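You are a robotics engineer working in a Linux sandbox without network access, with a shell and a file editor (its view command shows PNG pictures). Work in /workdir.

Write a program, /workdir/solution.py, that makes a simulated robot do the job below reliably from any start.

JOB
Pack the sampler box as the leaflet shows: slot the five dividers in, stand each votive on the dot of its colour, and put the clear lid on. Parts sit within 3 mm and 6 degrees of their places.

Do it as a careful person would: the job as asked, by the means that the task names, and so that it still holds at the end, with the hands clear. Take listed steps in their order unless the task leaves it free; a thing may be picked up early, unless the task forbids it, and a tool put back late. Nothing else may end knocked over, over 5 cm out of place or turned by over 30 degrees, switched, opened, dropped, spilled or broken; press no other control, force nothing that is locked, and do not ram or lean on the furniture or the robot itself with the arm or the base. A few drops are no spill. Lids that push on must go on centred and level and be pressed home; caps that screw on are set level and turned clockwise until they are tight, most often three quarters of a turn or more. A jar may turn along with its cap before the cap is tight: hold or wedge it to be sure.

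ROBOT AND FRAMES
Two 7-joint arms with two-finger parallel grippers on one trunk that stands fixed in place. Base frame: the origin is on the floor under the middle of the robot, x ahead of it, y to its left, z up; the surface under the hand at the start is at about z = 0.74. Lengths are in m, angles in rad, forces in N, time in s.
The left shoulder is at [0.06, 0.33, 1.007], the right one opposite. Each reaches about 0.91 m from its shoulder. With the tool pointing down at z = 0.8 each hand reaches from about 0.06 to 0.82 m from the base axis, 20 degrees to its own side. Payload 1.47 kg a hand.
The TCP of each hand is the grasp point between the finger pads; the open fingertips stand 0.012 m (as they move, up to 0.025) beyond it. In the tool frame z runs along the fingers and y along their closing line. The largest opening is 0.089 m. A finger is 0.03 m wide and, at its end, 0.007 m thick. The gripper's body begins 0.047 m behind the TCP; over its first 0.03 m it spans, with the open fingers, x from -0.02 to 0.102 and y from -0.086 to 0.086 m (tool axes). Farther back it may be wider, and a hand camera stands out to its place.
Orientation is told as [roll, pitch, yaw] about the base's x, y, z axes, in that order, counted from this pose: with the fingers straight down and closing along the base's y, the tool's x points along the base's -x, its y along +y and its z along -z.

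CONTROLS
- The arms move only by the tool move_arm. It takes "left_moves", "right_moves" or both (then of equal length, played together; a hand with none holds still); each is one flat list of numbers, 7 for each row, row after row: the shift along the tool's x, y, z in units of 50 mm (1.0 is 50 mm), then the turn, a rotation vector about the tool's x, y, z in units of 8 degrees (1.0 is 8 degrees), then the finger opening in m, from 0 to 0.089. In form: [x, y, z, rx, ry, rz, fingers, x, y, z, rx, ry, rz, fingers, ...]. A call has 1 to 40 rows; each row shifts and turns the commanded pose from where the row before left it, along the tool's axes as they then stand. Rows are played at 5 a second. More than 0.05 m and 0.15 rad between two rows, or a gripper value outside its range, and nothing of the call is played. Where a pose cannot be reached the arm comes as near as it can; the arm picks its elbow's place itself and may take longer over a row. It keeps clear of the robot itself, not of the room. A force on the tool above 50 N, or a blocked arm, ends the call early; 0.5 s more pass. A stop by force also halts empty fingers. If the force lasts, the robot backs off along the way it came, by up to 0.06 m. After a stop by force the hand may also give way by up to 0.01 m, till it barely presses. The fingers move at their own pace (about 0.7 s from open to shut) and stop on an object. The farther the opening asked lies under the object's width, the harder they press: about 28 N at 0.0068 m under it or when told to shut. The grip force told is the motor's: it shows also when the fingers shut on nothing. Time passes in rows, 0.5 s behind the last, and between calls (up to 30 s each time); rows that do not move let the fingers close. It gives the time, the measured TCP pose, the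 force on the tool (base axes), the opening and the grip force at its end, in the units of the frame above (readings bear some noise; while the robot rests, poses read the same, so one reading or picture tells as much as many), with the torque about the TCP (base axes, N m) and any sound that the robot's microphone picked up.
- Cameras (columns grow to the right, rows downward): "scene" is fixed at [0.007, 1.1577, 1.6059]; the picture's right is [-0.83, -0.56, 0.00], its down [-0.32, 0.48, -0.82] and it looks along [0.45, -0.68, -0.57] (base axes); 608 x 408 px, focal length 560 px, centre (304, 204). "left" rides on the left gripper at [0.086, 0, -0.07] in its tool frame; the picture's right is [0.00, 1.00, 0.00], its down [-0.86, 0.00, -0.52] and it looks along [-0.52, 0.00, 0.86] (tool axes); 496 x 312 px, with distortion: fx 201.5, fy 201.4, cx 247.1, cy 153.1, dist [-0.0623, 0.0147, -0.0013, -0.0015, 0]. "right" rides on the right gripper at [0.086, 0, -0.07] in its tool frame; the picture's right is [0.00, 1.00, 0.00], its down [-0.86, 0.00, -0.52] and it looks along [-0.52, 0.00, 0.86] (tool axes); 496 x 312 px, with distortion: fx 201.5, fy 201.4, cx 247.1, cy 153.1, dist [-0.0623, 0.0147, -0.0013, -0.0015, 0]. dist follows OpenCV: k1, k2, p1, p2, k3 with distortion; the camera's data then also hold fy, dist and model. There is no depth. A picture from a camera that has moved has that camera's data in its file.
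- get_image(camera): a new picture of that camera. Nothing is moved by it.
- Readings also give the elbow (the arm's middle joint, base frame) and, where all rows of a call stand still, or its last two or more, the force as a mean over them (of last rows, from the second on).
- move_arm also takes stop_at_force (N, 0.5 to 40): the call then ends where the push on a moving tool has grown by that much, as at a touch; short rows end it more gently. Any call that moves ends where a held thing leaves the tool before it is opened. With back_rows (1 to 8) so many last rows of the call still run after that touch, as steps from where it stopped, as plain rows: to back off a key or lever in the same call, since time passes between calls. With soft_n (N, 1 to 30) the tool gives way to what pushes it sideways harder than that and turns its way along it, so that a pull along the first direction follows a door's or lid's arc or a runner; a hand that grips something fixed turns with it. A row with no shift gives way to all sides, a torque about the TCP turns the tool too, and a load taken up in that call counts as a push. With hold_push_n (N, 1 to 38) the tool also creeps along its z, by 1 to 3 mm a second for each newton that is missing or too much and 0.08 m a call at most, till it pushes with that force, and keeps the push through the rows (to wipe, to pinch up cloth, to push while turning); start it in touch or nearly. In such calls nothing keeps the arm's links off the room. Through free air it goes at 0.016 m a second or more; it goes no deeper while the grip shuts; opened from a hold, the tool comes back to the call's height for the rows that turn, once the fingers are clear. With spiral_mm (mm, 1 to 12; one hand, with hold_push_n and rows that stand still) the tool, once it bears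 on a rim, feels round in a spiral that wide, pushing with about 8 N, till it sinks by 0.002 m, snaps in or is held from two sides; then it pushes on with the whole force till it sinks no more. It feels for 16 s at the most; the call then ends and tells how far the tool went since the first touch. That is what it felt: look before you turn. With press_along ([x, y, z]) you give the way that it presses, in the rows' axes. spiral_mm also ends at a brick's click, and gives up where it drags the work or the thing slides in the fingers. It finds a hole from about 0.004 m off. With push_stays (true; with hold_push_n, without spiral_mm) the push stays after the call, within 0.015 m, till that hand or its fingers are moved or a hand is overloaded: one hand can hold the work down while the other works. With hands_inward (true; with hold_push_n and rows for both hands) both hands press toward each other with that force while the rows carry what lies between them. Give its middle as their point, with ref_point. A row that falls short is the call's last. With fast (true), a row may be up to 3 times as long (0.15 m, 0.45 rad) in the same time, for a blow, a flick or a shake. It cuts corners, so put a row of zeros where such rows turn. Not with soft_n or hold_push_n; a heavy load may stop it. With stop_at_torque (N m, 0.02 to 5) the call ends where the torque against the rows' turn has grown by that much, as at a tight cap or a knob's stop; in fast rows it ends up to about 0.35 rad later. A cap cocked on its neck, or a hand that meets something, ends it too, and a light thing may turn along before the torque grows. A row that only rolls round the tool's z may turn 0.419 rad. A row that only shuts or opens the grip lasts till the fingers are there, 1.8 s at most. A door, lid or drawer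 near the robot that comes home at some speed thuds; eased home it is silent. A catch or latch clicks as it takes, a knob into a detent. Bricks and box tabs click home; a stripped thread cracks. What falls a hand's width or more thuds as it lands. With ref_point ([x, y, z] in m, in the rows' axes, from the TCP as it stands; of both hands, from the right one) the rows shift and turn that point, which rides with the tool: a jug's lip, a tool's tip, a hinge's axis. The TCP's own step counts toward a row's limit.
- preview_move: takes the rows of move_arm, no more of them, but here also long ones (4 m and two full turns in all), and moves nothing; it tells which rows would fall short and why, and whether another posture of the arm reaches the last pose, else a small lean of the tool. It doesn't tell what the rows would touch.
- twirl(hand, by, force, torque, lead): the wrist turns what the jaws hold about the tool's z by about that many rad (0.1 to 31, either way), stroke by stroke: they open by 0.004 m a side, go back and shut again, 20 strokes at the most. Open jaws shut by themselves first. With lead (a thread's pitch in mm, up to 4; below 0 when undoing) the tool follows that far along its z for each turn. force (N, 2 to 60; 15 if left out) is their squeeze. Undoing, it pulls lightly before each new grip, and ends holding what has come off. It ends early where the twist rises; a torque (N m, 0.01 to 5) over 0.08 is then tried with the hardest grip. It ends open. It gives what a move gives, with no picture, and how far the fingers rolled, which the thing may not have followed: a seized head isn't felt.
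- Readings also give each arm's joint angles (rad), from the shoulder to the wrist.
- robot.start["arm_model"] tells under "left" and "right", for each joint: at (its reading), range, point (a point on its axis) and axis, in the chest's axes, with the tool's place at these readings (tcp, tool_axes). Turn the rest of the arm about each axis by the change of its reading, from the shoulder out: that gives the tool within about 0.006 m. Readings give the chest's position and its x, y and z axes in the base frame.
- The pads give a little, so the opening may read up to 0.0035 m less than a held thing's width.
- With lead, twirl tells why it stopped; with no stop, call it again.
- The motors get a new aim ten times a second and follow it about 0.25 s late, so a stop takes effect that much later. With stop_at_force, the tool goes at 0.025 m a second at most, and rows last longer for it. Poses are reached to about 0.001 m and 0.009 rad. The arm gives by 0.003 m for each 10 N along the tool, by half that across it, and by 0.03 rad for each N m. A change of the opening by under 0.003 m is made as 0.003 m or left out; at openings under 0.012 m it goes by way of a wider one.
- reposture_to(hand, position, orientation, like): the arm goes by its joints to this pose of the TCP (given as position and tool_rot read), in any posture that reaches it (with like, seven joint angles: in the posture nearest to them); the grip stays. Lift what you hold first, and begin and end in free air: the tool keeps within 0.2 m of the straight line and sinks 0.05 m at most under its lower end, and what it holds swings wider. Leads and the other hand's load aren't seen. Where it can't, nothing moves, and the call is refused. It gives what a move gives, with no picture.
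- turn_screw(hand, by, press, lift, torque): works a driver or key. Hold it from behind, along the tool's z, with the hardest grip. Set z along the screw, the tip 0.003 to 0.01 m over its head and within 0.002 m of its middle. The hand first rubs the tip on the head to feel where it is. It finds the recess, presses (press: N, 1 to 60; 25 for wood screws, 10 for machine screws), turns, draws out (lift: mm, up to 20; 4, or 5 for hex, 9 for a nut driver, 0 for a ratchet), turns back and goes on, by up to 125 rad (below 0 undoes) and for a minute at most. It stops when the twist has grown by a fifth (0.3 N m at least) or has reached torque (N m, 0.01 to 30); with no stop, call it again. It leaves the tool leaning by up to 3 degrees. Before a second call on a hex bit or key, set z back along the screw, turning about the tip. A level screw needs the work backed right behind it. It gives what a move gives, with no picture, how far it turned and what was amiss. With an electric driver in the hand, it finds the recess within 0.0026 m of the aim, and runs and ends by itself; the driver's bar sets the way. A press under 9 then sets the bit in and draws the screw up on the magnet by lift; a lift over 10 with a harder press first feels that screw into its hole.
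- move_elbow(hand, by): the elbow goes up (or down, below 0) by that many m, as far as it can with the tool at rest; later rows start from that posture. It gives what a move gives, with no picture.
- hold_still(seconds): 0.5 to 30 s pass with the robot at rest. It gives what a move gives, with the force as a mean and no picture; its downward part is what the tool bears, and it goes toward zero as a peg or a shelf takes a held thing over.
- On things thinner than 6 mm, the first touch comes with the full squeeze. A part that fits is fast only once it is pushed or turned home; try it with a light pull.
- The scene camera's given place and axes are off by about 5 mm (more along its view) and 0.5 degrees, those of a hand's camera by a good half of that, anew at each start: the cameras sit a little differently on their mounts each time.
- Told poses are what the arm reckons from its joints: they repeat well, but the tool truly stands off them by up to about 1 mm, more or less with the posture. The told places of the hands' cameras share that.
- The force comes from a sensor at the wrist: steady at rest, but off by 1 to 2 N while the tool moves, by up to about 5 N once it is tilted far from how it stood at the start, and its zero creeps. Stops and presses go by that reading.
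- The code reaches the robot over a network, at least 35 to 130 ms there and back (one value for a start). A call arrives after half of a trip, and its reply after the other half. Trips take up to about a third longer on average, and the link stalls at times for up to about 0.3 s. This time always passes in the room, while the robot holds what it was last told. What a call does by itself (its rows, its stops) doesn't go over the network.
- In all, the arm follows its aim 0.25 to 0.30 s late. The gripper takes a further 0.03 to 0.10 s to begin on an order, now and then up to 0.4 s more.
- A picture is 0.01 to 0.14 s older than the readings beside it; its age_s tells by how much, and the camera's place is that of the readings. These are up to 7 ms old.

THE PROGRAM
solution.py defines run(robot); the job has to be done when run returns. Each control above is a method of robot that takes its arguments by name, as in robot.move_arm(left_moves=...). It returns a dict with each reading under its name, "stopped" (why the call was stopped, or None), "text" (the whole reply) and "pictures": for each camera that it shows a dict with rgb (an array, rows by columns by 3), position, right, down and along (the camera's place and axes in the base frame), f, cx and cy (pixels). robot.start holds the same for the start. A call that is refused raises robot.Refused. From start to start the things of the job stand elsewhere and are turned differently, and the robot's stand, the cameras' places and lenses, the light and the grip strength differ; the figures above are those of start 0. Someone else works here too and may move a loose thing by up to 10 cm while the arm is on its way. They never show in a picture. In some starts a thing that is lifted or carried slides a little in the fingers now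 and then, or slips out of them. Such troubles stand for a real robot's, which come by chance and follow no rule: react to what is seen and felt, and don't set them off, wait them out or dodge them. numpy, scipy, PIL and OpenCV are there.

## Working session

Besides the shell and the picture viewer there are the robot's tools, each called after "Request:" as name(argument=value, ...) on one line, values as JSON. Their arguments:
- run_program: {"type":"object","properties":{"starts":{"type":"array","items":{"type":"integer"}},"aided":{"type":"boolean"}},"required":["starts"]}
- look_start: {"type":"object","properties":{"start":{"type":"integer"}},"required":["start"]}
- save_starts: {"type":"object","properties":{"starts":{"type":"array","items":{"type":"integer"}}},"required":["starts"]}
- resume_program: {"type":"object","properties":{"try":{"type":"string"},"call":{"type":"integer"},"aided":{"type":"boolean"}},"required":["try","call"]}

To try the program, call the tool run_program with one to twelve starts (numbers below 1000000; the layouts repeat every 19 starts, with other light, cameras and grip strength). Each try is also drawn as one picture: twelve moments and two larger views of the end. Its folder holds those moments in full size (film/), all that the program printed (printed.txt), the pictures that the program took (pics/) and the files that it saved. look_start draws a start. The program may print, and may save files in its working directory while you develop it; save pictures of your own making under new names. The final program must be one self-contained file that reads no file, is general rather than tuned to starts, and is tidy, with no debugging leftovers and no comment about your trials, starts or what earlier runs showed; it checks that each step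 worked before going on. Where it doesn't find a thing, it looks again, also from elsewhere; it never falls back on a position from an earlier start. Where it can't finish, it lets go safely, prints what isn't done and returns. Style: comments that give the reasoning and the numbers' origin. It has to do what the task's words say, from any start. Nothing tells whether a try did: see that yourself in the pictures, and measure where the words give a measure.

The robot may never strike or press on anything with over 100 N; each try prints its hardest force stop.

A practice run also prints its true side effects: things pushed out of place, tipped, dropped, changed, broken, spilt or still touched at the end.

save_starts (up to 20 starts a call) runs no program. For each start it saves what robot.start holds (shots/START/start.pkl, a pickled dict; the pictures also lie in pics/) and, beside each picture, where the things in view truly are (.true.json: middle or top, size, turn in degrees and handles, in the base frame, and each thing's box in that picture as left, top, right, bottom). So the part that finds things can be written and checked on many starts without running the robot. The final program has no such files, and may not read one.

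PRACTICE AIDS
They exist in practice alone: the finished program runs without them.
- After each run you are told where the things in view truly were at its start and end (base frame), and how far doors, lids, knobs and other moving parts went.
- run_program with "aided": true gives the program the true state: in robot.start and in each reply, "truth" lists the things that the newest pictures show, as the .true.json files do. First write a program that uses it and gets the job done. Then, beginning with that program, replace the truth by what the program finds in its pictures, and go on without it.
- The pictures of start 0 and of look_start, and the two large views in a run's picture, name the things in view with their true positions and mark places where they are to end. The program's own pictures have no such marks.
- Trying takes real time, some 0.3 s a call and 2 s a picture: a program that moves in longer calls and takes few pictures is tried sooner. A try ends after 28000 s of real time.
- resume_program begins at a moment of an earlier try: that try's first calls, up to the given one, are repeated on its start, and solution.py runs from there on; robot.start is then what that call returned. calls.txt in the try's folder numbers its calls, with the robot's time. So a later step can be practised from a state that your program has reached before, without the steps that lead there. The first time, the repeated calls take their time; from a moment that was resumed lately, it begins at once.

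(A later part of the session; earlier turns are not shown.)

```bash
cd /workdir/dev; cat parts/10_head.py parts/20_view.py
```

```text
"""Pack the votive sampler: five dividers, twelve votives, the clear lid.

Everything is found with the two hand cameras. A rough place comes from colours or
bright lines; a model of the thing's edges is then fitted to the pictures. Before a
part is set in, one picture shows both the part in the fingers and the box, so that
the errors of the arm and of the camera's mount cancel. Every step is looked at
afterwards, and the next step is chosen from what is seen.

Lengths are in m and angles in rad, in the base frame unless a comment says otherwise.
"""
import copy
import itertools

import cv2
import numpy as np
from scipy import ndimage
from scipy.spatial.transform import Rotation

# ---------------------------------------------------------------- the things' sizes
# All of these were measured in rectified close-up pictures of the parts.
TABLE = 0.74                      # given with the task
BOARD = TABLE + 0.008             # top of the two boards that the parts come on
FLOOR = TABLE + 0.007             # the box's floor, which bears the dots
LEDGE = TABLE + 0.020             # the step round the box on which the lid rests
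RIM = TABLE + 0.0348              # top of the box's walls
BASE_HALF = np.array([0.116, 0.090])       # half length and width below the ledge
RIM_HALF = np.array([0.1121, 0.0861])      # and above it
PITCH = 0.052                     # from dot to dot, and from groove to groove
DOT_RADIUS = 0.014
# The leaflet's rows, in its order. The pattern is the same after half a turn.
PATTERN = (("blue", "green", "yellow", "red"),
           ("purple", "white", "white", "purple"),
           ("red", "yellow", "green", "blue"))
CELLS = [(np.array([(i - 1.5) * PITCH, (j - 1) * PITCH]), colour)
         for j, row in enumerate(PATTERN) for i, colour in enumerate(row)]
LONG, SHORT = 0.214, 0.162        # the dividers' lengths
DIVIDER_THICK, DIVIDER_HIGH = 0.003, 0.028
# Middle, direction and length of each divider in the box. The long ones are notched
# from above and the short ones from below, so the long ones go in first.
SLOTS = ([(np.array([0.0, y]), 0.0, LONG) for y in (-PITCH / 2, PITCH / 2)]
         + [(np.array([x, 0.0]), np.pi / 2, SHORT) for x in (-PITCH, 0.0, PITCH)])
VOTIVE_RADIUS, VOTIVE_HIGH, WICK = 0.019, 0.050, 0.007
FOOT_RADIUS, BEVEL = 0.0173, 0.0005        # a votive tapers, and its rims are eased
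LID_HIGH = 0.0495                 # the lid is as long and as wide as the box's base
KNOB_RADIUS, KNOB_NECK, KNOB_HIGH = 0.012, 0.013, 0.0245     # the head sits on a neck
LEAFLET_WIDE, LEAFLET_HIGH, LEAFLET_SLOPE = 0.42, 0.297, np.radians(56)

UP = np.array([0.0, 0.0, 1.0])
TOOL_DOWN = np.diag([-1.0, 1.0, -1.0])     # the tool's axes at roll = pitch = yaw = 0


class Trouble(Exception):
    """A step did not go as planned; the caller looks again and tries anew."""


# ------------------------------------------------------------------------ geometry
def unit(v):
    return v / np.maximum(np.linalg.norm(v, axis=-1, keepdims=True), 1e-12)


def wrap(angle, period=2 * np.pi):
    return (angle + period / 2) % period - period / 2


def turn(vector):
    return cv2.Rodrigues(np.array(vector, float))[0]


def turn_z(angle):
    return turn([0.0, 0.0, angle])


def turn_between(a, b):
    """The shortest turn that takes the unit vector a to b."""
    across = np.cross(a, b)
    return turn(unit(across) * np.arctan2(np.linalg.norm(across), a @ b))


def heading(angle):
    return np.array([np.cos(angle), np.sin(angle), 0.0])


def axes_along(axis, hint=(1.0, 0.1, 0.0)):
    """Axes whose z is this axis and whose x points toward the hint."""
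    x = unit(hint - axis * (axis @ hint))
    return np.c_[x, np.cross(axis, x), axis]


class Pose:
    """A place p and axes R (as columns). pose @ pose chains, pose @ points maps."""

    def __init__(self, p=(0.0, 0.0, 0.0), R=np.eye(3)):
        self.p, self.R = np.array(p, float), np.array(R, float)

    def __matmul__(self, other):
        if isinstance(other, Pose):
            return Pose(self.p + self.R @ other.p, self.R @ other.R)
        return np.asarray(other, float) @ self.R.T + self.p

    def inverse(self):
        return Pose(-self.R.T @ self.p, self.R.T)

    def shifted(self, by):
        return Pose(self.p + by, self.R)

    def at_height(self, z):
        return Pose([self.p[0], self.p[1], z], self.R)

    def nudged(self, step):
        """Shifted by step[:3] and turned by step[3:], both along its own axes."""
        return self @ Pose(step[:3], turn(step[3:]))

    def step_to(self, other):
        between = self.inverse() @ other
        return np.r_[between.p, Rotation.from_matrix(between.R).as_rotvec()]

    @property
    def yaw(self):
        return np.arctan2(self.R[1, 0], self.R[0, 0])


def flat_pose(x, y, yaw, z=0.0):
    return Pose([x, y, z], turn_z(yaw))


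def line_between(a, b, share):
    return np.asarray(a, float) * (1 - share) + np.asarray(b, float) * share


def line_points(a, b, count):
    """Points spread along a line, clear of its ends."""
    return line_between(a, b, (np.arange(count)[:, None] + 0.5) / count)


def ring(count):
    angle = np.arange(count) * 2 * np.pi / count
    return np.c_[np.cos(angle), np.sin(angle), np.zeros(count)]


def block_corners(low, high):
    return np.array(list(itertools.product(*zip(low, high))))


# --------------------------------------------------------------------- the gripper
WIDE_OPEN = 0.089
# Where a hand's camera is told to sit: the task's figures, with the further digit that
# the pictures' data give. Its true place is measured at the start.
TOLD_MOUNT = Pose([0.0863, 0.0, -0.0698], turn([0.0, np.radians(-31.15), 0.0]) @ turn_z(np.pi / 2))


def tip_reach(opening):
    """How far the fingertips stand beyond the TCP (felt on the table at these openings)."""
    return np.interp(opening, [0.0, 0.02, 0.036, 0.046, 0.06, 0.089],
                     [0.0245, 0.0256, 0.0248, 0.0237, 0.0211, 0.0125])


def finger_blocks(opening):
    """Blocks (low and high corner, tool axes) round the fingers and their links.

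    Felt against the table's edge: a finger is 7 mm thick for its last 6 mm only, then
    14 mm, and 40 mm above the tip its link runs outward at 45 degrees.
    """
    half, tip = opening / 2, tip_reach(opening)
    one_side = [([-0.015, half, tip - 0.006], [0.015, half + 0.007, tip]),
                ([-0.015, half, tip - 0.040], [0.015, half + 0.0142, tip - 0.006]),
                ([-0.016, half, tip - 0.050], [0.016, half + 0.024, tip - 0.040]),
                ([-0.019, half, tip - 0.080], [0.019, half + 0.042, tip - 0.050])]
    other_side = [([lo[0], -hi[1], lo[2]], [hi[0], -lo[1], hi[2]]) for lo, hi in one_side]
    return np.array(one_side + other_side)


# The body's first 30 mm as the task gives them, with the camera's bar split off, then
# the housing and the wrist as the scene camera shows them, taken generously.
BODY_BLOCKS = np.array([([-0.020, -0.086, -0.080], [0.020, 0.086, -0.047]),
                        ([0.0, -0.020, -0.110], [0.104, 0.020, -0.047]),
                        ([-0.040, -0.060, -0.170], [0.060, 0.060, -0.075]),
                        ([-0.075, -0.050, -0.300], [0.050, 0.050, -0.115])])


def gripper_blocks(opening):
    return np.r_[finger_blocks(opening), BODY_BLOCKS]


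def gripper_corners(opening):
    return np.concatenate([block_corners(*block) for block in gripper_blocks(opening)])


class Room:
    """Measures how far the gripper stays from a cloud of points and from a level floor."""

    PLENTY = 0.012

    def __init__(self, cloud, floor, opening):
        self.cloud, self.floor = cloud, floor
        self.blocks, self.corners = gripper_blocks(opening), gripper_corners(opening)
        self.low, self.high = self.corners.min(0) - self.PLENTY, self.corners.max(0) + self.PLENTY

    def gap(self, tool):
        points = tool.inverse() @ self.cloud
        points = points[np.all((points > self.low) & (points < self.high), axis=1)][:, None]
        outside = np.maximum(np.maximum(self.blocks[:, 0] - points, points - self.blocks[:, 1]), 0)
        return min(np.linalg.norm(outside, axis=2).min(initial=self.PLENTY),
                   (tool @ self.corners)[:, 2].min() - self.floor)


def block_cloud(pose, low, high):
    """Points 6 mm apart on the top and the sides of a block."""
    grid = np.stack(np.meshgrid(*(np.linspace(a, b, int((b - a) / 0.006) + 2) for a, b in zip(low, high))), -1)
    grid = grid.reshape(-1, 3)
    return pose @ grid[np.any(grid[:, :2] == low[:2], axis=1) | np.any(grid == high, axis=1)]


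# ------------------------------------------------------------------------ pictures
# Hue (degrees) and least saturation of each paint once the table is made grey. The
# pale boards reach hue 43 at saturation 0.47, and a blue wall reaches saturation 0.3.
PAINTS = {"red": (-18, 10, 0.45), "yellow": (41, 70, 0.50), "green": (72, 160, 0.28),
          "blue": (200, 238, 0.38), "purple": (250, 315, 0.24)}
COLOURS = list(PAINTS) + ["white"]


def camera_pose(picture):
    axes = np.array([picture["right"], picture["down"], picture["along"]], float).T
    return Pose(picture["position"], Rotation.from_matrix(axes).as_matrix())


class View:
    """One picture of a hand camera, with what is needed to measure in it."""

    def __init__(self, picture, tool, mount, opening, tint):
        self.rgb = np.asarray(picture["rgb"], np.float32)
        self.tool, self.camera = tool, tool @ mount
        self.focal = np.array([picture["f"], picture.get("fy", picture["f"])])
        self.centre = np.array([picture["cx"], picture["cy"]])
        self.dist = np.array(picture.get("dist", np.zeros(5)), float)
        self.size = np.array(self.rgb.shape[1::-1])
        self.clear = np.ones(self.rgb.shape[:2], np.float32)
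        self.clear[-22:] = 0          # the gripper's housing shows along the lower edge
        self.clear = self.without([tool @ block_corners(*block) for block in finger_blocks(opening)]).clear
        self.balanced = cv2.GaussianBlur(self.rgb, (0, 0), 0.8) / np.float32(tint * 255)
        hue, self.saturation, self.value = cv2.split(
            cv2.cvtColor(self.balanced, cv2.COLOR_RGB2HSV))
        self.hue = (hue + 40) % 360 - 40
        self.masks = self.colour_masks()

    def without(self, hulls):
        """This view with the convex things with these corner points masked out."""
        hidden = np.zeros(self.clear.shape, np.uint8)
        for corners in hulls:
            if np.min((corners - self.camera.p) @ self.camera.R[:, 2]) > 0.005:
                outline = cv2.convexHull(np.round(self.project(corners)).astype(np.int32))
                cv2.fillConvexPoly(hidden, outline, 1)
        view = copy.copy(self)
        view.clear = self.clear * (1 - cv2.dilate(hidden, np.ones((5, 5), np.uint8)))
        return view

    def colour_masks(self):
        hue, saturation, value = self.hue, self.saturation, self.value
        masks = {name: (hue > low) & (hue < high) & (saturation > least) & (value > 0.2)
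                 for name, (low, high, least) in PAINTS.items()}
        # White wax takes on some tan from the boards, so this mask is wide and holds
        # the table as well: white things are told by their edges and their brightness.
        masks["white"] = (saturation < 0.24) & (value > 0.4)
        least = self.balanced.min(2)
        around = cv2.medianBlur(np.uint8(np.clip(least[::4, ::4], 0, 1) * 255), 31) / np.float32(255)
        masks["bright"] = masks["white"] & (least > 1.12 * cv2.resize(around, least.shape[::-1]))
        masks["brown"] = (hue > 6) & (hue < 31) & (saturation > 0.2)
        masks["brass"] = (hue > 33) & (hue < 60) & (saturation > 0.56)
        return {name: mask.astype(np.float32) for name, mask in masks.items()}

    def distortion(self, x, y):
        k1, k2, p1, p2, k3 = self.dist
        r2 = x * x + y * y
        return (1 + r2 * (k1 + r2 * (k2 + r2 * k3)),
                2 * p1 * x * y + p2 * (r2 + 2 * x * x), p1 * (r2 + 2 * y * y) + 2 * p2 * x * y)

    def project(self, points):
        q = (np.asarray(points, float) - self.camera.p) @ self.camera.R
        depth = np.maximum(q[..., 2], 1e-3)
        x, y = np.clip(q[..., 0] / depth, -2, 2), np.clip(q[..., 1] / depth, -2, 2)
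        gain, dx, dy = self.distortion(x, y)
        return np.stack([x * gain + dx, y * gain + dy], -1) * self.focal + self.centre

    def rays(self, pixels):
        seen = (np.asarray(pixels, float) - self.centre) / self.focal
        x, y = seen[..., 0], seen[..., 1]
        for _ in range(8):
            gain, dx, dy = self.distortion(x, y)
            x, y = (seen[..., 0] - dx) / gain, (seen[..., 1] - dy) / gain
        return unit(np.stack([x, y, np.ones_like(x)], -1) @ self.camera.R.T)

    def on_level(self, pixels, z):
        rays = self.rays(pixels)
        return self.camera.p + rays * ((z - self.camera.p[2]) / np.minimum(rays[..., 2:], -1e-3))

    def sample(self, image, pixels, how=cv2.INTER_LINEAR):
        """The image at these pixels (an array of any shape); 0 outside of it."""
        pixels = np.asarray(pixels, np.float32)
        flat = pixels.reshape(-1, pixels.shape[-2], 2)
        values = cv2.remap(image, flat, None, how, borderMode=cv2.BORDER_CONSTANT)
        return values.reshape(pixels.shape[:-1] + image.shape[2:])

    def sees(self, pixels):
        inside = np.all((pixels > 3) & (pixels < self.size - 4), axis=-1)
        return inside & (self.sample(self.clear, pixels) > 0.99)


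class Chart:
    """A level grid over part of the table, onto which pictures are rectified."""

    def __init__(self, low, high, step):
        self.low, self.step = np.array(low[:2], float), step
        self.xy = np.stack(np.meshgrid(np.arange(low[0], high[0], step),
                                       np.arange(low[1], high[1], step), indexing="ij"), -1)

    def points(self, z):
        return np.dstack([self.xy, np.full(self.xy.shape[:2], z)])

    def holds(self, point):
        """Whether a votive at this point would lie wholly on the chart."""
        return np.all((point[:2] > self.low + 0.03) & (point[:2] < self.xy[-1, -1] - 0.03))

    def shifted(self, image, by):
        """The image's value at each grid point plus by."""
        move = np.float32([[1, 0, by[1] / self.step], [0, 1, by[0] / self.step]])
        return cv2.warpAffine(image, move, image.shape[1::-1],
                              flags=cv2.INTER_LINEAR | cv2.WARP_INVERSE_MAP)


# -------------------------------------------------------------------- edge fitting
class Edges:
    """Points on a model's edges, the edges' directions, and a way out of the thing.

    inside names the mask that must hold just within the edge; with brighter, the
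    inside must be the lighter side; shown leaves out points that are hidden. A faint
    edge is straight, brighter, and shows only in the mean of many points.
    """

    def __init__(self, points, along, outward, inside=None, brighter=False, shown=True, faint=False):
        self.points = np.asarray(points, float)
        self.along = np.broadcast_to(along, self.points.shape)
        self.outward = np.broadcast_to(outward, self.points.shape)
        self.inside, self.brighter, self.shown, self.faint = inside, brighter or faint, shown, faint


def find_edges(view, edges, reach):
    """Search across each model point, up to reach pixels, for the strongest edge.

    Gives the pixels found, the normals, which points are in view and which were found.
    """
    pixels = view.project(edges.points)
    normal = unit(view.project(edges.points + 1e-4 * edges.along) - pixels)[:, ::-1] * [1, -1]
    outward = view.project(edges.points + 1e-4 * edges.outward) - pixels
    normal *= np.where(np.sum(normal * outward, 1) < 0, -1, 1)[:, None]
    step, pad = 0.25, 8
    offsets = np.arange(-round(reach / step) - pad, round(reach / step) + pad + 1) * step
    across = pixels[:, None] + offsets[:, None] * normal[:, None]
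    slope = ndimage.gaussian_filter1d(view.sample(view.rgb, across, cv2.INTER_CUBIC),
                                      0.7 / step, axis=1, order=1) / step
    # Blue tells white card from tan wood best.
    strength = -1.5 * slope[..., 2] if edges.brighter else np.linalg.norm(slope, axis=2)
    # Picture grain gives slopes of up to 3 grey levels a pixel.
    least, most = (1.2, 4) if edges.faint else (4, 40)
    if edges.faint:
        strength = ndimage.uniform_filter1d(np.clip(strength, -12, 12), 11, axis=0)
    peak = (strength >= np.roll(strength, 1, 1)) & (strength > np.roll(strength, -1, 1))
    peak &= np.abs(offsets) <= reach
    if edges.inside:
        within = view.sample(view.masks[edges.inside], across - 2.5 * normal[:, None])
        peak &= within > 0.4
    # Of two edges the nearer wins, unless the other is much the stronger.
    merit = np.where(peak, np.minimum(strength, most) / (1 + (offsets / reach) ** 2), 0)
    best = np.clip(merit.argmax(1), 1, len(offsets) - 2)
    before, top, after = (strength[np.arange(len(best)), best + k] for k in (-1, 0, 1))
    fine = np.clip(0.5 * (before - after) / np.minimum(before - 2 * top + after, -1e-6), -1, 1)
    found = pixels + (offsets[best] + fine * step)[:, None] * normal
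    in_view = view.sees(pixels) & edges.shown
    return found, normal, in_view, in_view & (merit.max(1) > 0) & (top > least) & view.sees(found)


def cone_edges(view, foot, top, foot_radius, top_radius, inside=None):
    """A blunt cone's outline: two tangents, and of each end's rim the arc that joins them."""
    middle, axis, height = (foot + top) / 2, unit(top - foot), np.linalg.norm(top - foot)
    to_eye = view.camera.p - middle
    axes = axes_along(axis, to_eye)
    radius_at_eye = line_between(foot_radius, top_radius, 0.5 + to_eye @ axis / height)
    touch = np.clip(radius_at_eye / (to_eye @ axes[:, 0]), -1, 1)   # cosine of the tangents' place
    circle = ring(28)
    outward = circle @ axes.T
    edges = []
    for end, centre, radius in ((-1, foot, foot_radius), (1, top, top_radius)):
        face_shows = end * (to_eye @ axis) > height / 2
        points = centre - end * BEVEL * axis + (radius - BEVEL * (end > 0)) * outward
        edges.append(Edges(points, np.cross(axis, outward), unit(points - middle), inside,
                           shown=circle[:, 0] <= touch if face_shows else circle[:, 0] > touch))
    for side in (-1, 1):
        out = axes @ [touch, side * np.sqrt(1 - touch ** 2), 0]
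        edges.append(Edges(line_points(foot + foot_radius * out, top + top_radius * out, 8),
                           axis, out, inside, shown=abs(touch) < 0.6))
    return edges


class Fit:
    """Fit the numbers x of model(x, view), a list of Edges, to some views.

    spread tells how far each number may lie from its first guess. Afterwards support
    is the share of the visible model points that lie on an edge, count their number,
    and doubt the standard error of each number.
    """

    def __init__(self, views, model, guess, spread, reaches=(6, 4, 2.5, 2)):
        guess, spread = np.array(guess, float), np.array(spread, float)
        self.x = guess.copy()
        for reach in reaches:
            matches = [[np.concatenate(part) for part in
                        zip(*(find_edges(view, edges, reach) for edges in model(self.x, view)))]
                       for view in views]

            def misfit(x):
                parts = []
                for view, (found, normal, _, good) in zip(views, matches):
                    points = np.concatenate([edges.points for edges in model(x, view)])
                    parts.append(np.sum((view.project(points) - found) * normal, 1)[good])
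                return np.concatenate(parts)

            error = misfit(self.x)
            slopes = np.stack([(misfit(self.x + step) - error) / 1e-5
                               for step in 1e-5 * np.eye(len(guess))], 1)
            change = np.zeros(len(guess))
            for width in np.geomspace(reach, 0.2 * reach, 6):
                # Cauchy weights; an edge is good to about a third of a pixel.
                weight = 9 / (1 + ((error + slopes @ change) / width) ** 2) ** 2
                normal_matrix = slopes.T @ (slopes * weight[:, None]) + np.diag(spread ** -2)
                change = np.linalg.solve(normal_matrix, (guess - self.x) / spread ** 2
                                         - slopes.T @ (weight * error))
            self.x = self.x + change
        self.count = int(np.sum(np.abs(misfit(self.x)) < 0.8))
        self.support = self.count / max(sum(match[2].sum() for match in matches), 1)
        self.doubt = np.sqrt(np.diag(np.linalg.inv(normal_matrix)))
```

```bash
cd /workdir/dev; cat parts/30_box.py parts/40_votive.py parts/45_lid.py
```

```text
# ------------------------------------------------------------------ seeing the box
def cell_point(box, index, z):
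    return box @ np.r_[CELLS[index][0], z]


def slot_pose(box, index):
    """Where a divider belongs: the middle of its top edge, with x along it."""
    middle, angle, _ = SLOTS[index]
    return box @ flat_pose(*middle, angle, FLOOR + DIVIDER_HIGH)


def box_edges(box, view, filled=()):
    """The rims of the free dots and the box's outline as this view sees it."""
    circle = ring(20) @ box.R.T
    edges = [Edges(cell_point(box, index, FLOOR) + DOT_RADIUS * circle,
                   np.cross(UP, circle), circle, colour)
             for index, (_, colour) in enumerate(CELLS) if index not in filled]
    eye = box.inverse() @ view.camera.p
    for axis, sign in itertools.product((0, 1), (-1, 1)):
        out, along = sign * np.eye(3)[axis], np.eye(3)[1 - axis]
        # Of the rim, the ledge and the foot, the outermost in the picture is the outline.
        half, z = max([(RIM_HALF, RIM), (BASE_HALF, LEDGE), (BASE_HALF, TABLE)],
                      key=lambda edge: (edge[0][axis] - eye @ out) / (eye[2] - edge[1]))
        middle, span = out * half[axis] + z * UP, along * (half[1 - axis] - 0.008)
        edges.append(Edges(box @ line_points(middle - span, middle + span, 24),
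                           box.R @ along, box.R @ out, "brown"))
    return edges


def fit_box(views, box, filled=()):
    fit = Fit(views, lambda x, view: box_edges(flat_pose(*x), view, filled),
              [*box.p[:2], box.yaw], [0.01, 0.01, 0.1])
    return flat_pose(*fit.x), fit


def search_box(view, filled=()):
    """The box's rough pose by its colour pattern (dots, or the tops of votives), or None."""
    chart = Chart([0.25, -0.45], [0.9, 0.45], 0.004)
    layers = {}
    for z in (FLOOR, FLOOR + VOTIVE_HIGH):
        pixels = view.project(chart.points(z))
        for colour in PAINTS:
            layers[colour, z] = cv2.blur(view.sample(view.masks[colour] * view.clear, pixels), (4, 4))
    brown = view.sample(view.masks["brown"], view.project(chart.points(RIM)))
    rim = block_corners([-0.05, -0.082], [0.05, 0.082]).tolist() + [[-0.108, 0], [0.108, 0]]
    best, box = 6.5, None         # of 10 coloured cells and 2 for the brown walls
    for yaw in np.arange(0, 2 * np.pi if filled else np.pi, np.radians(3)):
        axes = turn_z(yaw)[:2, :2]
        score = sum(chart.shifted(layers[colour, FLOOR + VOTIVE_HIGH * (index in filled)], axes @ xy)
                    for index, (xy, colour) in enumerate(CELLS) if colour != "white")
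        score += sum(chart.shifted(brown, axes @ xy) for xy in rim) / 3
        if score.max() > best:
            best = score.max()
            box = flat_pose(*chart.xy[np.unravel_index(score.argmax(), score.shape)], yaw)
    return box


def fit_mount(views, mount, box):
    """The camera's true place on the hand, from views of the empty box from several sides."""
    def model(x, view):
        view.camera = view.tool @ mount.nudged(x[3:])
        return box_edges(flat_pose(*x[:3]), view)

    # The task puts the mount's error at about 3 mm and 0.3 degrees.
    fit = Fit(views, model, [*box.p[:2], box.yaw, 0, 0, 0, 0, 0, 0],
              [0.01, 0.01, 0.1] + [0.003] * 3 + [0.005] * 3, (7, 5, 3, 2, 2))
    return mount.nudged(fit.x[3:]), flat_pose(*fit.x[:3]), fit


# ------------------------------------------------------------- seeing the dividers
NOTCH = 0.0056                    # width of a notch's or a groove's funnel at its mouth
CORNER = 0.003                    # the lower corners are rounded by about this much


def divider_hull(pose, length):
    return pose @ block_corners([-length / 2, -DIVIDER_THICK / 2, -DIVIDER_HIGH],
                                [length / 2, DIVIDER_THICK / 2, 0.0])


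def divider_edges(pose, length, eye):
    """The sides and the ends of a divider's bright top face, as seen from eye.

    pose is that face's middle, with x along it and z up. Seen from beyond an end and in
    line with it, the end's face is as bright as the top, so its lower corner is the edge.
    """
    cuts = [-PITCH, 0.0, PITCH] if length == LONG else []
    stops = [-length / 2] + [c + side * NOTCH / 2 for c in cuts for side in (-1, 1)] + [length / 2]
    x_axis, y_axis = pose.R.T[:2]
    edges = []
    for side in (-1, 1):
        y = side * DIVIDER_THICK / 2
        points = [line_points([start + 0.002, y, 0], [end - 0.002, y, 0], int((end - start) / 0.004))
                  for start, end in zip(stops[::2], stops[1::2])]
        edges.append(Edges(pose @ np.concatenate(points), x_axis, side * y_axis, brighter=True))
    for side, ends in ((-1, stops[::2]), (1, stops[1::2])):
        points = []
        for x in ends:
            face_on = abs(x) == length / 2 and side * eye[0] > length / 2 and abs(eye[1]) < 0.008
            z = -(DIVIDER_HIGH - CORNER) * face_on
            points.append(line_points([x, -0.0007, z], [x, 0.0007, z], 4))
        edges.append(Edges(pose @ np.concatenate(points), y_axis, side * x_axis, brighter=True))
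    return edges


def fit_divider(views, pose, length, spread, reaches=(4, 3, 2, 2)):
    fit = Fit(views, lambda x, view: divider_edges(pose.nudged(x), length, pose.inverse() @ view.camera.p),
              np.zeros(6), spread, reaches)
    return pose.nudged(fit.x), fit


def search_dividers(view, near, z=BOARD + DIVIDER_HIGH):
    """Rough (pose, length) of the standing dividers whose top edge at height z is in view."""
    chart = Chart(near[:2] - 0.24, near[:2] + 0.24, 0.0013)
    pixels = view.project(chart.points(z))
    light = np.log(view.sample(view.balanced[..., 2].copy(), pixels) + 0.05)
    pale = ((view.sample(view.saturation, pixels) < 0.27) & view.sees(pixels)).astype(np.float32)
    step, middle, found = chart.step, (len(light) - 1) / 2, []
    for yaw in np.arange(0, np.pi, np.radians(1.5)):
        spin = cv2.getRotationMatrix2D((middle, middle), -np.degrees(yaw), 1)
        turned, allowed = (cv2.warpAffine(layer, spin, layer.shape) for layer in (light, pale))
        # How much whiter (0 to 1) a point is than the ground 4 mm to either side.
        ground = np.maximum(np.roll(turned, 3, 1), np.roll(turned, -3, 1))
        ridge = cv2.dilate(np.clip((turned - ground) / 0.15, 0, 1) * allowed, np.ones((1, 2)))
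        total = cv2.blur(ridge, (1, round(SHORT / step)), borderType=cv2.BORDER_CONSTANT)
        for i, j in np.argwhere((total > 0.6) & (total == cv2.dilate(total, np.ones((71, 11))))):
            # Lay both lengths along the line: the right one covers the ridge and no more.
            cover = {length: np.convolve(ridge[:, j] - 0.4, np.ones(round(length / step)), "same")
                     for length in (SHORT, LONG)}
            length = max(cover, key=lambda key: cover[key].max())
            place = (np.array([cover[length].argmax(), j - 0.5, middle]) - middle) * step
            pose = flat_pose(*(chart.low + middle * step), yaw, z) @ Pose(place)
            found.append((cover[length].max(), pose, length))
    dividers = []
    for _, pose, length in sorted(found, key=lambda item: -item[0]):
        if not any(np.all(np.abs(other.inverse() @ pose.p)[:2] < [0.12, 0.012]) for other, _ in dividers):
            dividers.append((pose, length))
    return dividers


# -------------------------------------------------------------- seeing the votives
class Votive:
    """A votive's colour, its middle, and its axis, which points to the wick."""

    def __init__(self, colour, middle, axis=UP):
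        self.colour, self.middle, self.axis = colour, np.array(middle, float), np.array(axis, float)
        self.sure = False         # whether a close look has shown it so

    def moved(self, pose):
        return Votive(self.colour, pose @ self.middle, pose.R @ self.axis)

    @property
    def frame(self):
        return Pose(self.middle, axes_along(self.axis))

    @property
    def top(self):
        return self.middle + self.axis * VOTIVE_HIGH / 2

    @property
    def foot(self):
        return self.middle - self.axis * VOTIVE_HIGH / 2

    @property
    def upright(self):
        return self.axis[2] > np.cos(0.2)

    def rings(self, count, levels):
        """Points round its side, on rings from the foot to the top."""
        circle = ring(count) @ self.frame.R.T
        return line_between(self.foot + FOOT_RADIUS * circle, self.top + VOTIVE_RADIUS * circle,
                            np.linspace(0, 1, levels)[:, None, None]).reshape(-1, 3)

    def hull(self):
        return self.rings(16, 2)

    def cloud(self):
        return np.r_[self.rings(40, 6), [self.top + WICK * self.axis]]

    def edges(self, view):
        return cone_edges(view, self.foot, self.top, FOOT_RADIUS, VOTIVE_RADIUS, self.colour)


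def in_front(view, votive, others):
    """The view without those of the other votives that could hide this one."""
    distance = np.linalg.norm(votive.middle - view.camera.p)
    return view.without([other.hull() for other in others
                         if 0.025 < np.linalg.norm(other.middle - votive.middle) < 0.2
                         and np.linalg.norm(other.middle - view.camera.p) < distance])


def fit_votive(views, guess, spread, error=0.008):
    """Fit a votive's place and axis; spread is for x, y, z and two angles of tilt."""
    axes = axes_along(guess.axis)

    def votive(x):
        return Votive(guess.colour, guess.middle + x[:3], unit(axes @ [x[3], x[4], 1.0]))

    nearest = min(np.linalg.norm(view.camera.p - guess.middle) for view in views)
    reach = max(error * views[0].focal[0] / nearest, 2.0)
    fit = Fit(views, lambda x, view: votive(x).edges(view), np.zeros(5), spread,
              [*np.geomspace(reach, 2.0, 4)])
    return votive(fit.x), fit


STANDING = [0.01, 0.01, 0.004, 1e-6, 1e-6]
TOPPLED = [0.01, 0.01, 0.008, 0.5, 0.5]
KNOWN_TILT = [0.004, 0.004, 0.0005, 0.01, 0.01]


def fit_any_votive(views, guess):
    """The best fit of a votive near this one, standing or toppled in any direction."""
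    best, fit = fit_votive(views, guess, STANDING if guess.upright else TOPPLED)
    if fit.support > 0.8:
        return best, fit
    # A toppled votive lies flat or leans on something: 70 degrees is near enough to both.
    tries = [fit_votive(views, Votive(guess.colour, guess.middle - 0.004 * UP, unit(direction + 0.36 * UP)),
                        TOPPLED) for direction in ring(8)]
    votive = max(tries, key=lambda pair: pair[1].support)[0]
    # Its taper tells a votive's top from its foot.
    tries = [fit_votive(views, Votive(guess.colour, votive.middle, sign * votive.axis), TOPPLED, 0.004)
             for sign in (1, -1)]
    return max(tries + [(best, fit)], key=lambda pair: pair[1].support + 0.1 * (pair[0] is best))


def colour_patches(view, chart, mask):
    """How well a votive's patch of this mask fits at each place (0 to about 0.6).

    Whether it stands or lies, a votive fills a disc 29 mm above the table. Taking off
    the wider surroundings leaves no peak on a large sheet.
    """
    share = view.sample(view.masks[mask] * view.clear, view.project(chart.points(TABLE + 0.029)))
    return (cv2.GaussianBlur(share, (0, 0), 0.010 / chart.step)
            - cv2.GaussianBlur(share, (0, 0), 0.030 / chart.step))


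def white_tops(view, chart):
    """The share of a top's rim that is sharp and lighter within; shadows are soft."""
    pixels = view.project(chart.points(TABLE + 0.054))
    light = np.log(view.sample(view.balanced[..., 2].copy(), pixels) + 0.05)
    white = view.sample(view.masks["white"] * view.clear, pixels)
    share = sum(np.clip((chart.shifted(light, 0.0155 * out) - chart.shifted(light, 0.0215 * out)) / 0.1, -1, 1)
                * chart.shifted(white, 0.0155 * out) for out in ring(20)) / 20
    return cv2.GaussianBlur(share, (0, 0), 0.002 / chart.step)


def votive_hints(view, chart, toppled_white=False):
    """Standing votives at the places where there seem to be any, the likeliest first."""
    merits = [(colour, colour_patches(view, chart, colour) / 0.27) for colour in PAINTS]
    merits.append(("white", white_tops(view, chart) / 0.72))
    if toppled_white:
        merits.append(("white", colour_patches(view, chart, "bright") / 0.4))
    hints = []
    for colour, merit in merits:
        peaks = (merit > 1) & (merit == ndimage.maximum_filter(merit, round(0.04 / chart.step)))
        hints += [(merit[i, j], Votive(colour, [*chart.xy[i, j], TABLE + 0.029])) for i, j in np.argwhere(peaks)]
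    return [votive for _, votive in sorted(hints, key=lambda hint: -hint[0])]


# ---------------------------------------------------- seeing the leaflet and the lid
def find_leaflet(views):
    """The middle of the leaflet's lower edge, with x pointing into it, or None."""
    chart = Chart([0.55, -0.5], [1.1, 0.6], 0.003)
    rise = seen_by = 0
    for view in views:
        pixels = view.project(chart.points(TABLE))
        light = np.log(view.sample(view.balanced.min(2), pixels) + 0.05)
        seen = cv2.erode(np.float32(view.sees(pixels)), np.ones((9, 1)), borderValue=0)
        # Paper is paler than the table. The lightest of the ground before a point is
        # taken, since a printed line is no step.
        ground = np.max([np.roll(light, rows, 0) for rows in (1, 2, 3)], axis=0)
        paper = np.roll(view.sample(view.saturation, pixels) < 0.12, -1, 0)
        rise += np.float32(np.clip((np.roll(light, -1, 0) - ground) / 0.2, 0, 1) * paper * seen)
        seen_by += seen
    rise /= np.maximum(seen_by, 1)
    best, foot = 0.45, None       # the share of the edge that must show
    for yaw in np.radians(np.arange(-20, 20.5, 1.0)):
        along = np.linspace(-0.5, 0.5, 57)[:, None] * LEAFLET_WIDE * heading(yaw + np.pi / 2)
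        score = sum(chart.shifted(rise, by) for by in along) / len(along)
        if score.max() > best:
            best = score.max()
            foot = flat_pose(*chart.xy[np.unravel_index(score.argmax(), score.shape)], yaw, TABLE)
    return foot


def leaflet_cloud(foot):
    """Points on the wedge that bears the leaflet: its sloping face and its two sides."""
    half = LEAFLET_WIDE / 2 + 0.004
    across, up = (grid.ravel() for grid in np.meshgrid(np.linspace(-half, half, 61),
                                                       np.linspace(0, LEAFLET_HIGH, 43)))
    face = np.c_[up * np.cos(LEAFLET_SLOPE), across, up * np.sin(LEAFLET_SLOPE)]
    sides = [face[np.abs(across) == half] * [1, 1, share] for share in np.linspace(0, 0.9, 10)]
    return foot @ np.concatenate([face, *sides])


def lid_hull(lid):
    """lid is the middle of the top face, with x along the lid."""
    return lid @ block_corners([*-BASE_HALF, -LID_HIGH], [*BASE_HALF, 0.0])


def lid_edges(lid):
    """The top face's edges. The clear plastic adds only about 6 grey levels of blue."""
    edges = []
    for axis, sign in itertools.product((0, 1), (-1, 1)):
        out, along = sign * np.eye(3)[axis], np.eye(3)[1 - axis]
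        middle, span = out * BASE_HALF[axis], along * (BASE_HALF[1 - axis] - 0.004)
        edges.append(Edges(lid @ line_points(middle - span, middle + span, 100),
                           lid.R @ along, lid.R @ out, faint=True))
    return edges


def knob_edges(lid, view):
    return cone_edges(view, lid @ (KNOB_NECK * UP), lid @ (KNOB_HIGH * UP), KNOB_RADIUS, KNOB_RADIUS)


def fit_lid(views, lid, spread, reaches=(3, 2, 2)):
    fit = Fit(views, lambda x, view: lid_edges(lid.nudged(x)) + knob_edges(lid.nudged(x), view),
              np.zeros(6), spread, reaches)
    return lid.nudged(fit.x), fit


def knob_hints(view, chart, z):
    """Places of the lid's top face, at height z, where brass shows; the likeliest first."""
    head = (KNOB_NECK + KNOB_HIGH) / 2
    brass = view.sample(view.masks["brass"] * view.clear, view.project(chart.points(z + head)))
    brass = cv2.morphologyEx(brass, cv2.MORPH_CLOSE, np.ones((9, 9)))       # fills a highlight
    merit = (cv2.GaussianBlur(brass, (0, 0), 0.006 / chart.step)
             - 2 * cv2.GaussianBlur(brass, (0, 0), 0.02 / chart.step))
    peaks = np.argwhere((merit > 0.25) & (merit == ndimage.maximum_filter(merit, round(0.04 / chart.step))))
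    return [Pose([*chart.xy[i, j], z]) for i, j in sorted(peaks, key=lambda peak: -merit[tuple(peak)])]


def search_lid(views, near):
    """Fit the knob near this place, then try the outline round it at every degree."""
    fit = Fit(views, lambda x, view: knob_edges(near.shifted(x), view), np.zeros(3),
              [0.005, 0.005, 0.004 if len(views) > 1 else 1e-6], (6, 4, 3, 2))
    blues = [cv2.GaussianBlur(view.rgb[..., 2], (0, 0), 0.6) for view in views]

    def score(lid):
        total = 0.0
        for (view, blue), edges in itertools.product(zip(views, blues), lid_edges(lid)):
            across = edges.points + np.linspace(-0.003, 0.003, 5)[:, None, None] * edges.outward
            light = ndimage.uniform_filter1d(view.sample(blue, view.project(across)), 15, axis=1)
            step = np.max(light[:-2] - light[2:], axis=0)
            # Steps much stronger than the plastic's belong to other things.
            total += np.sum(((step > 2.5) & (step < 25))[view.sees(view.project(edges.points))])
        return total

    lid = max((Pose(near.p + fit.x, turn_z(yaw)) for yaw in np.radians(np.arange(180))), key=score)
    return fit_lid(views, lid, [0.002, 0.002, 0.002, 1e-6, 1e-6, 0.02])
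```

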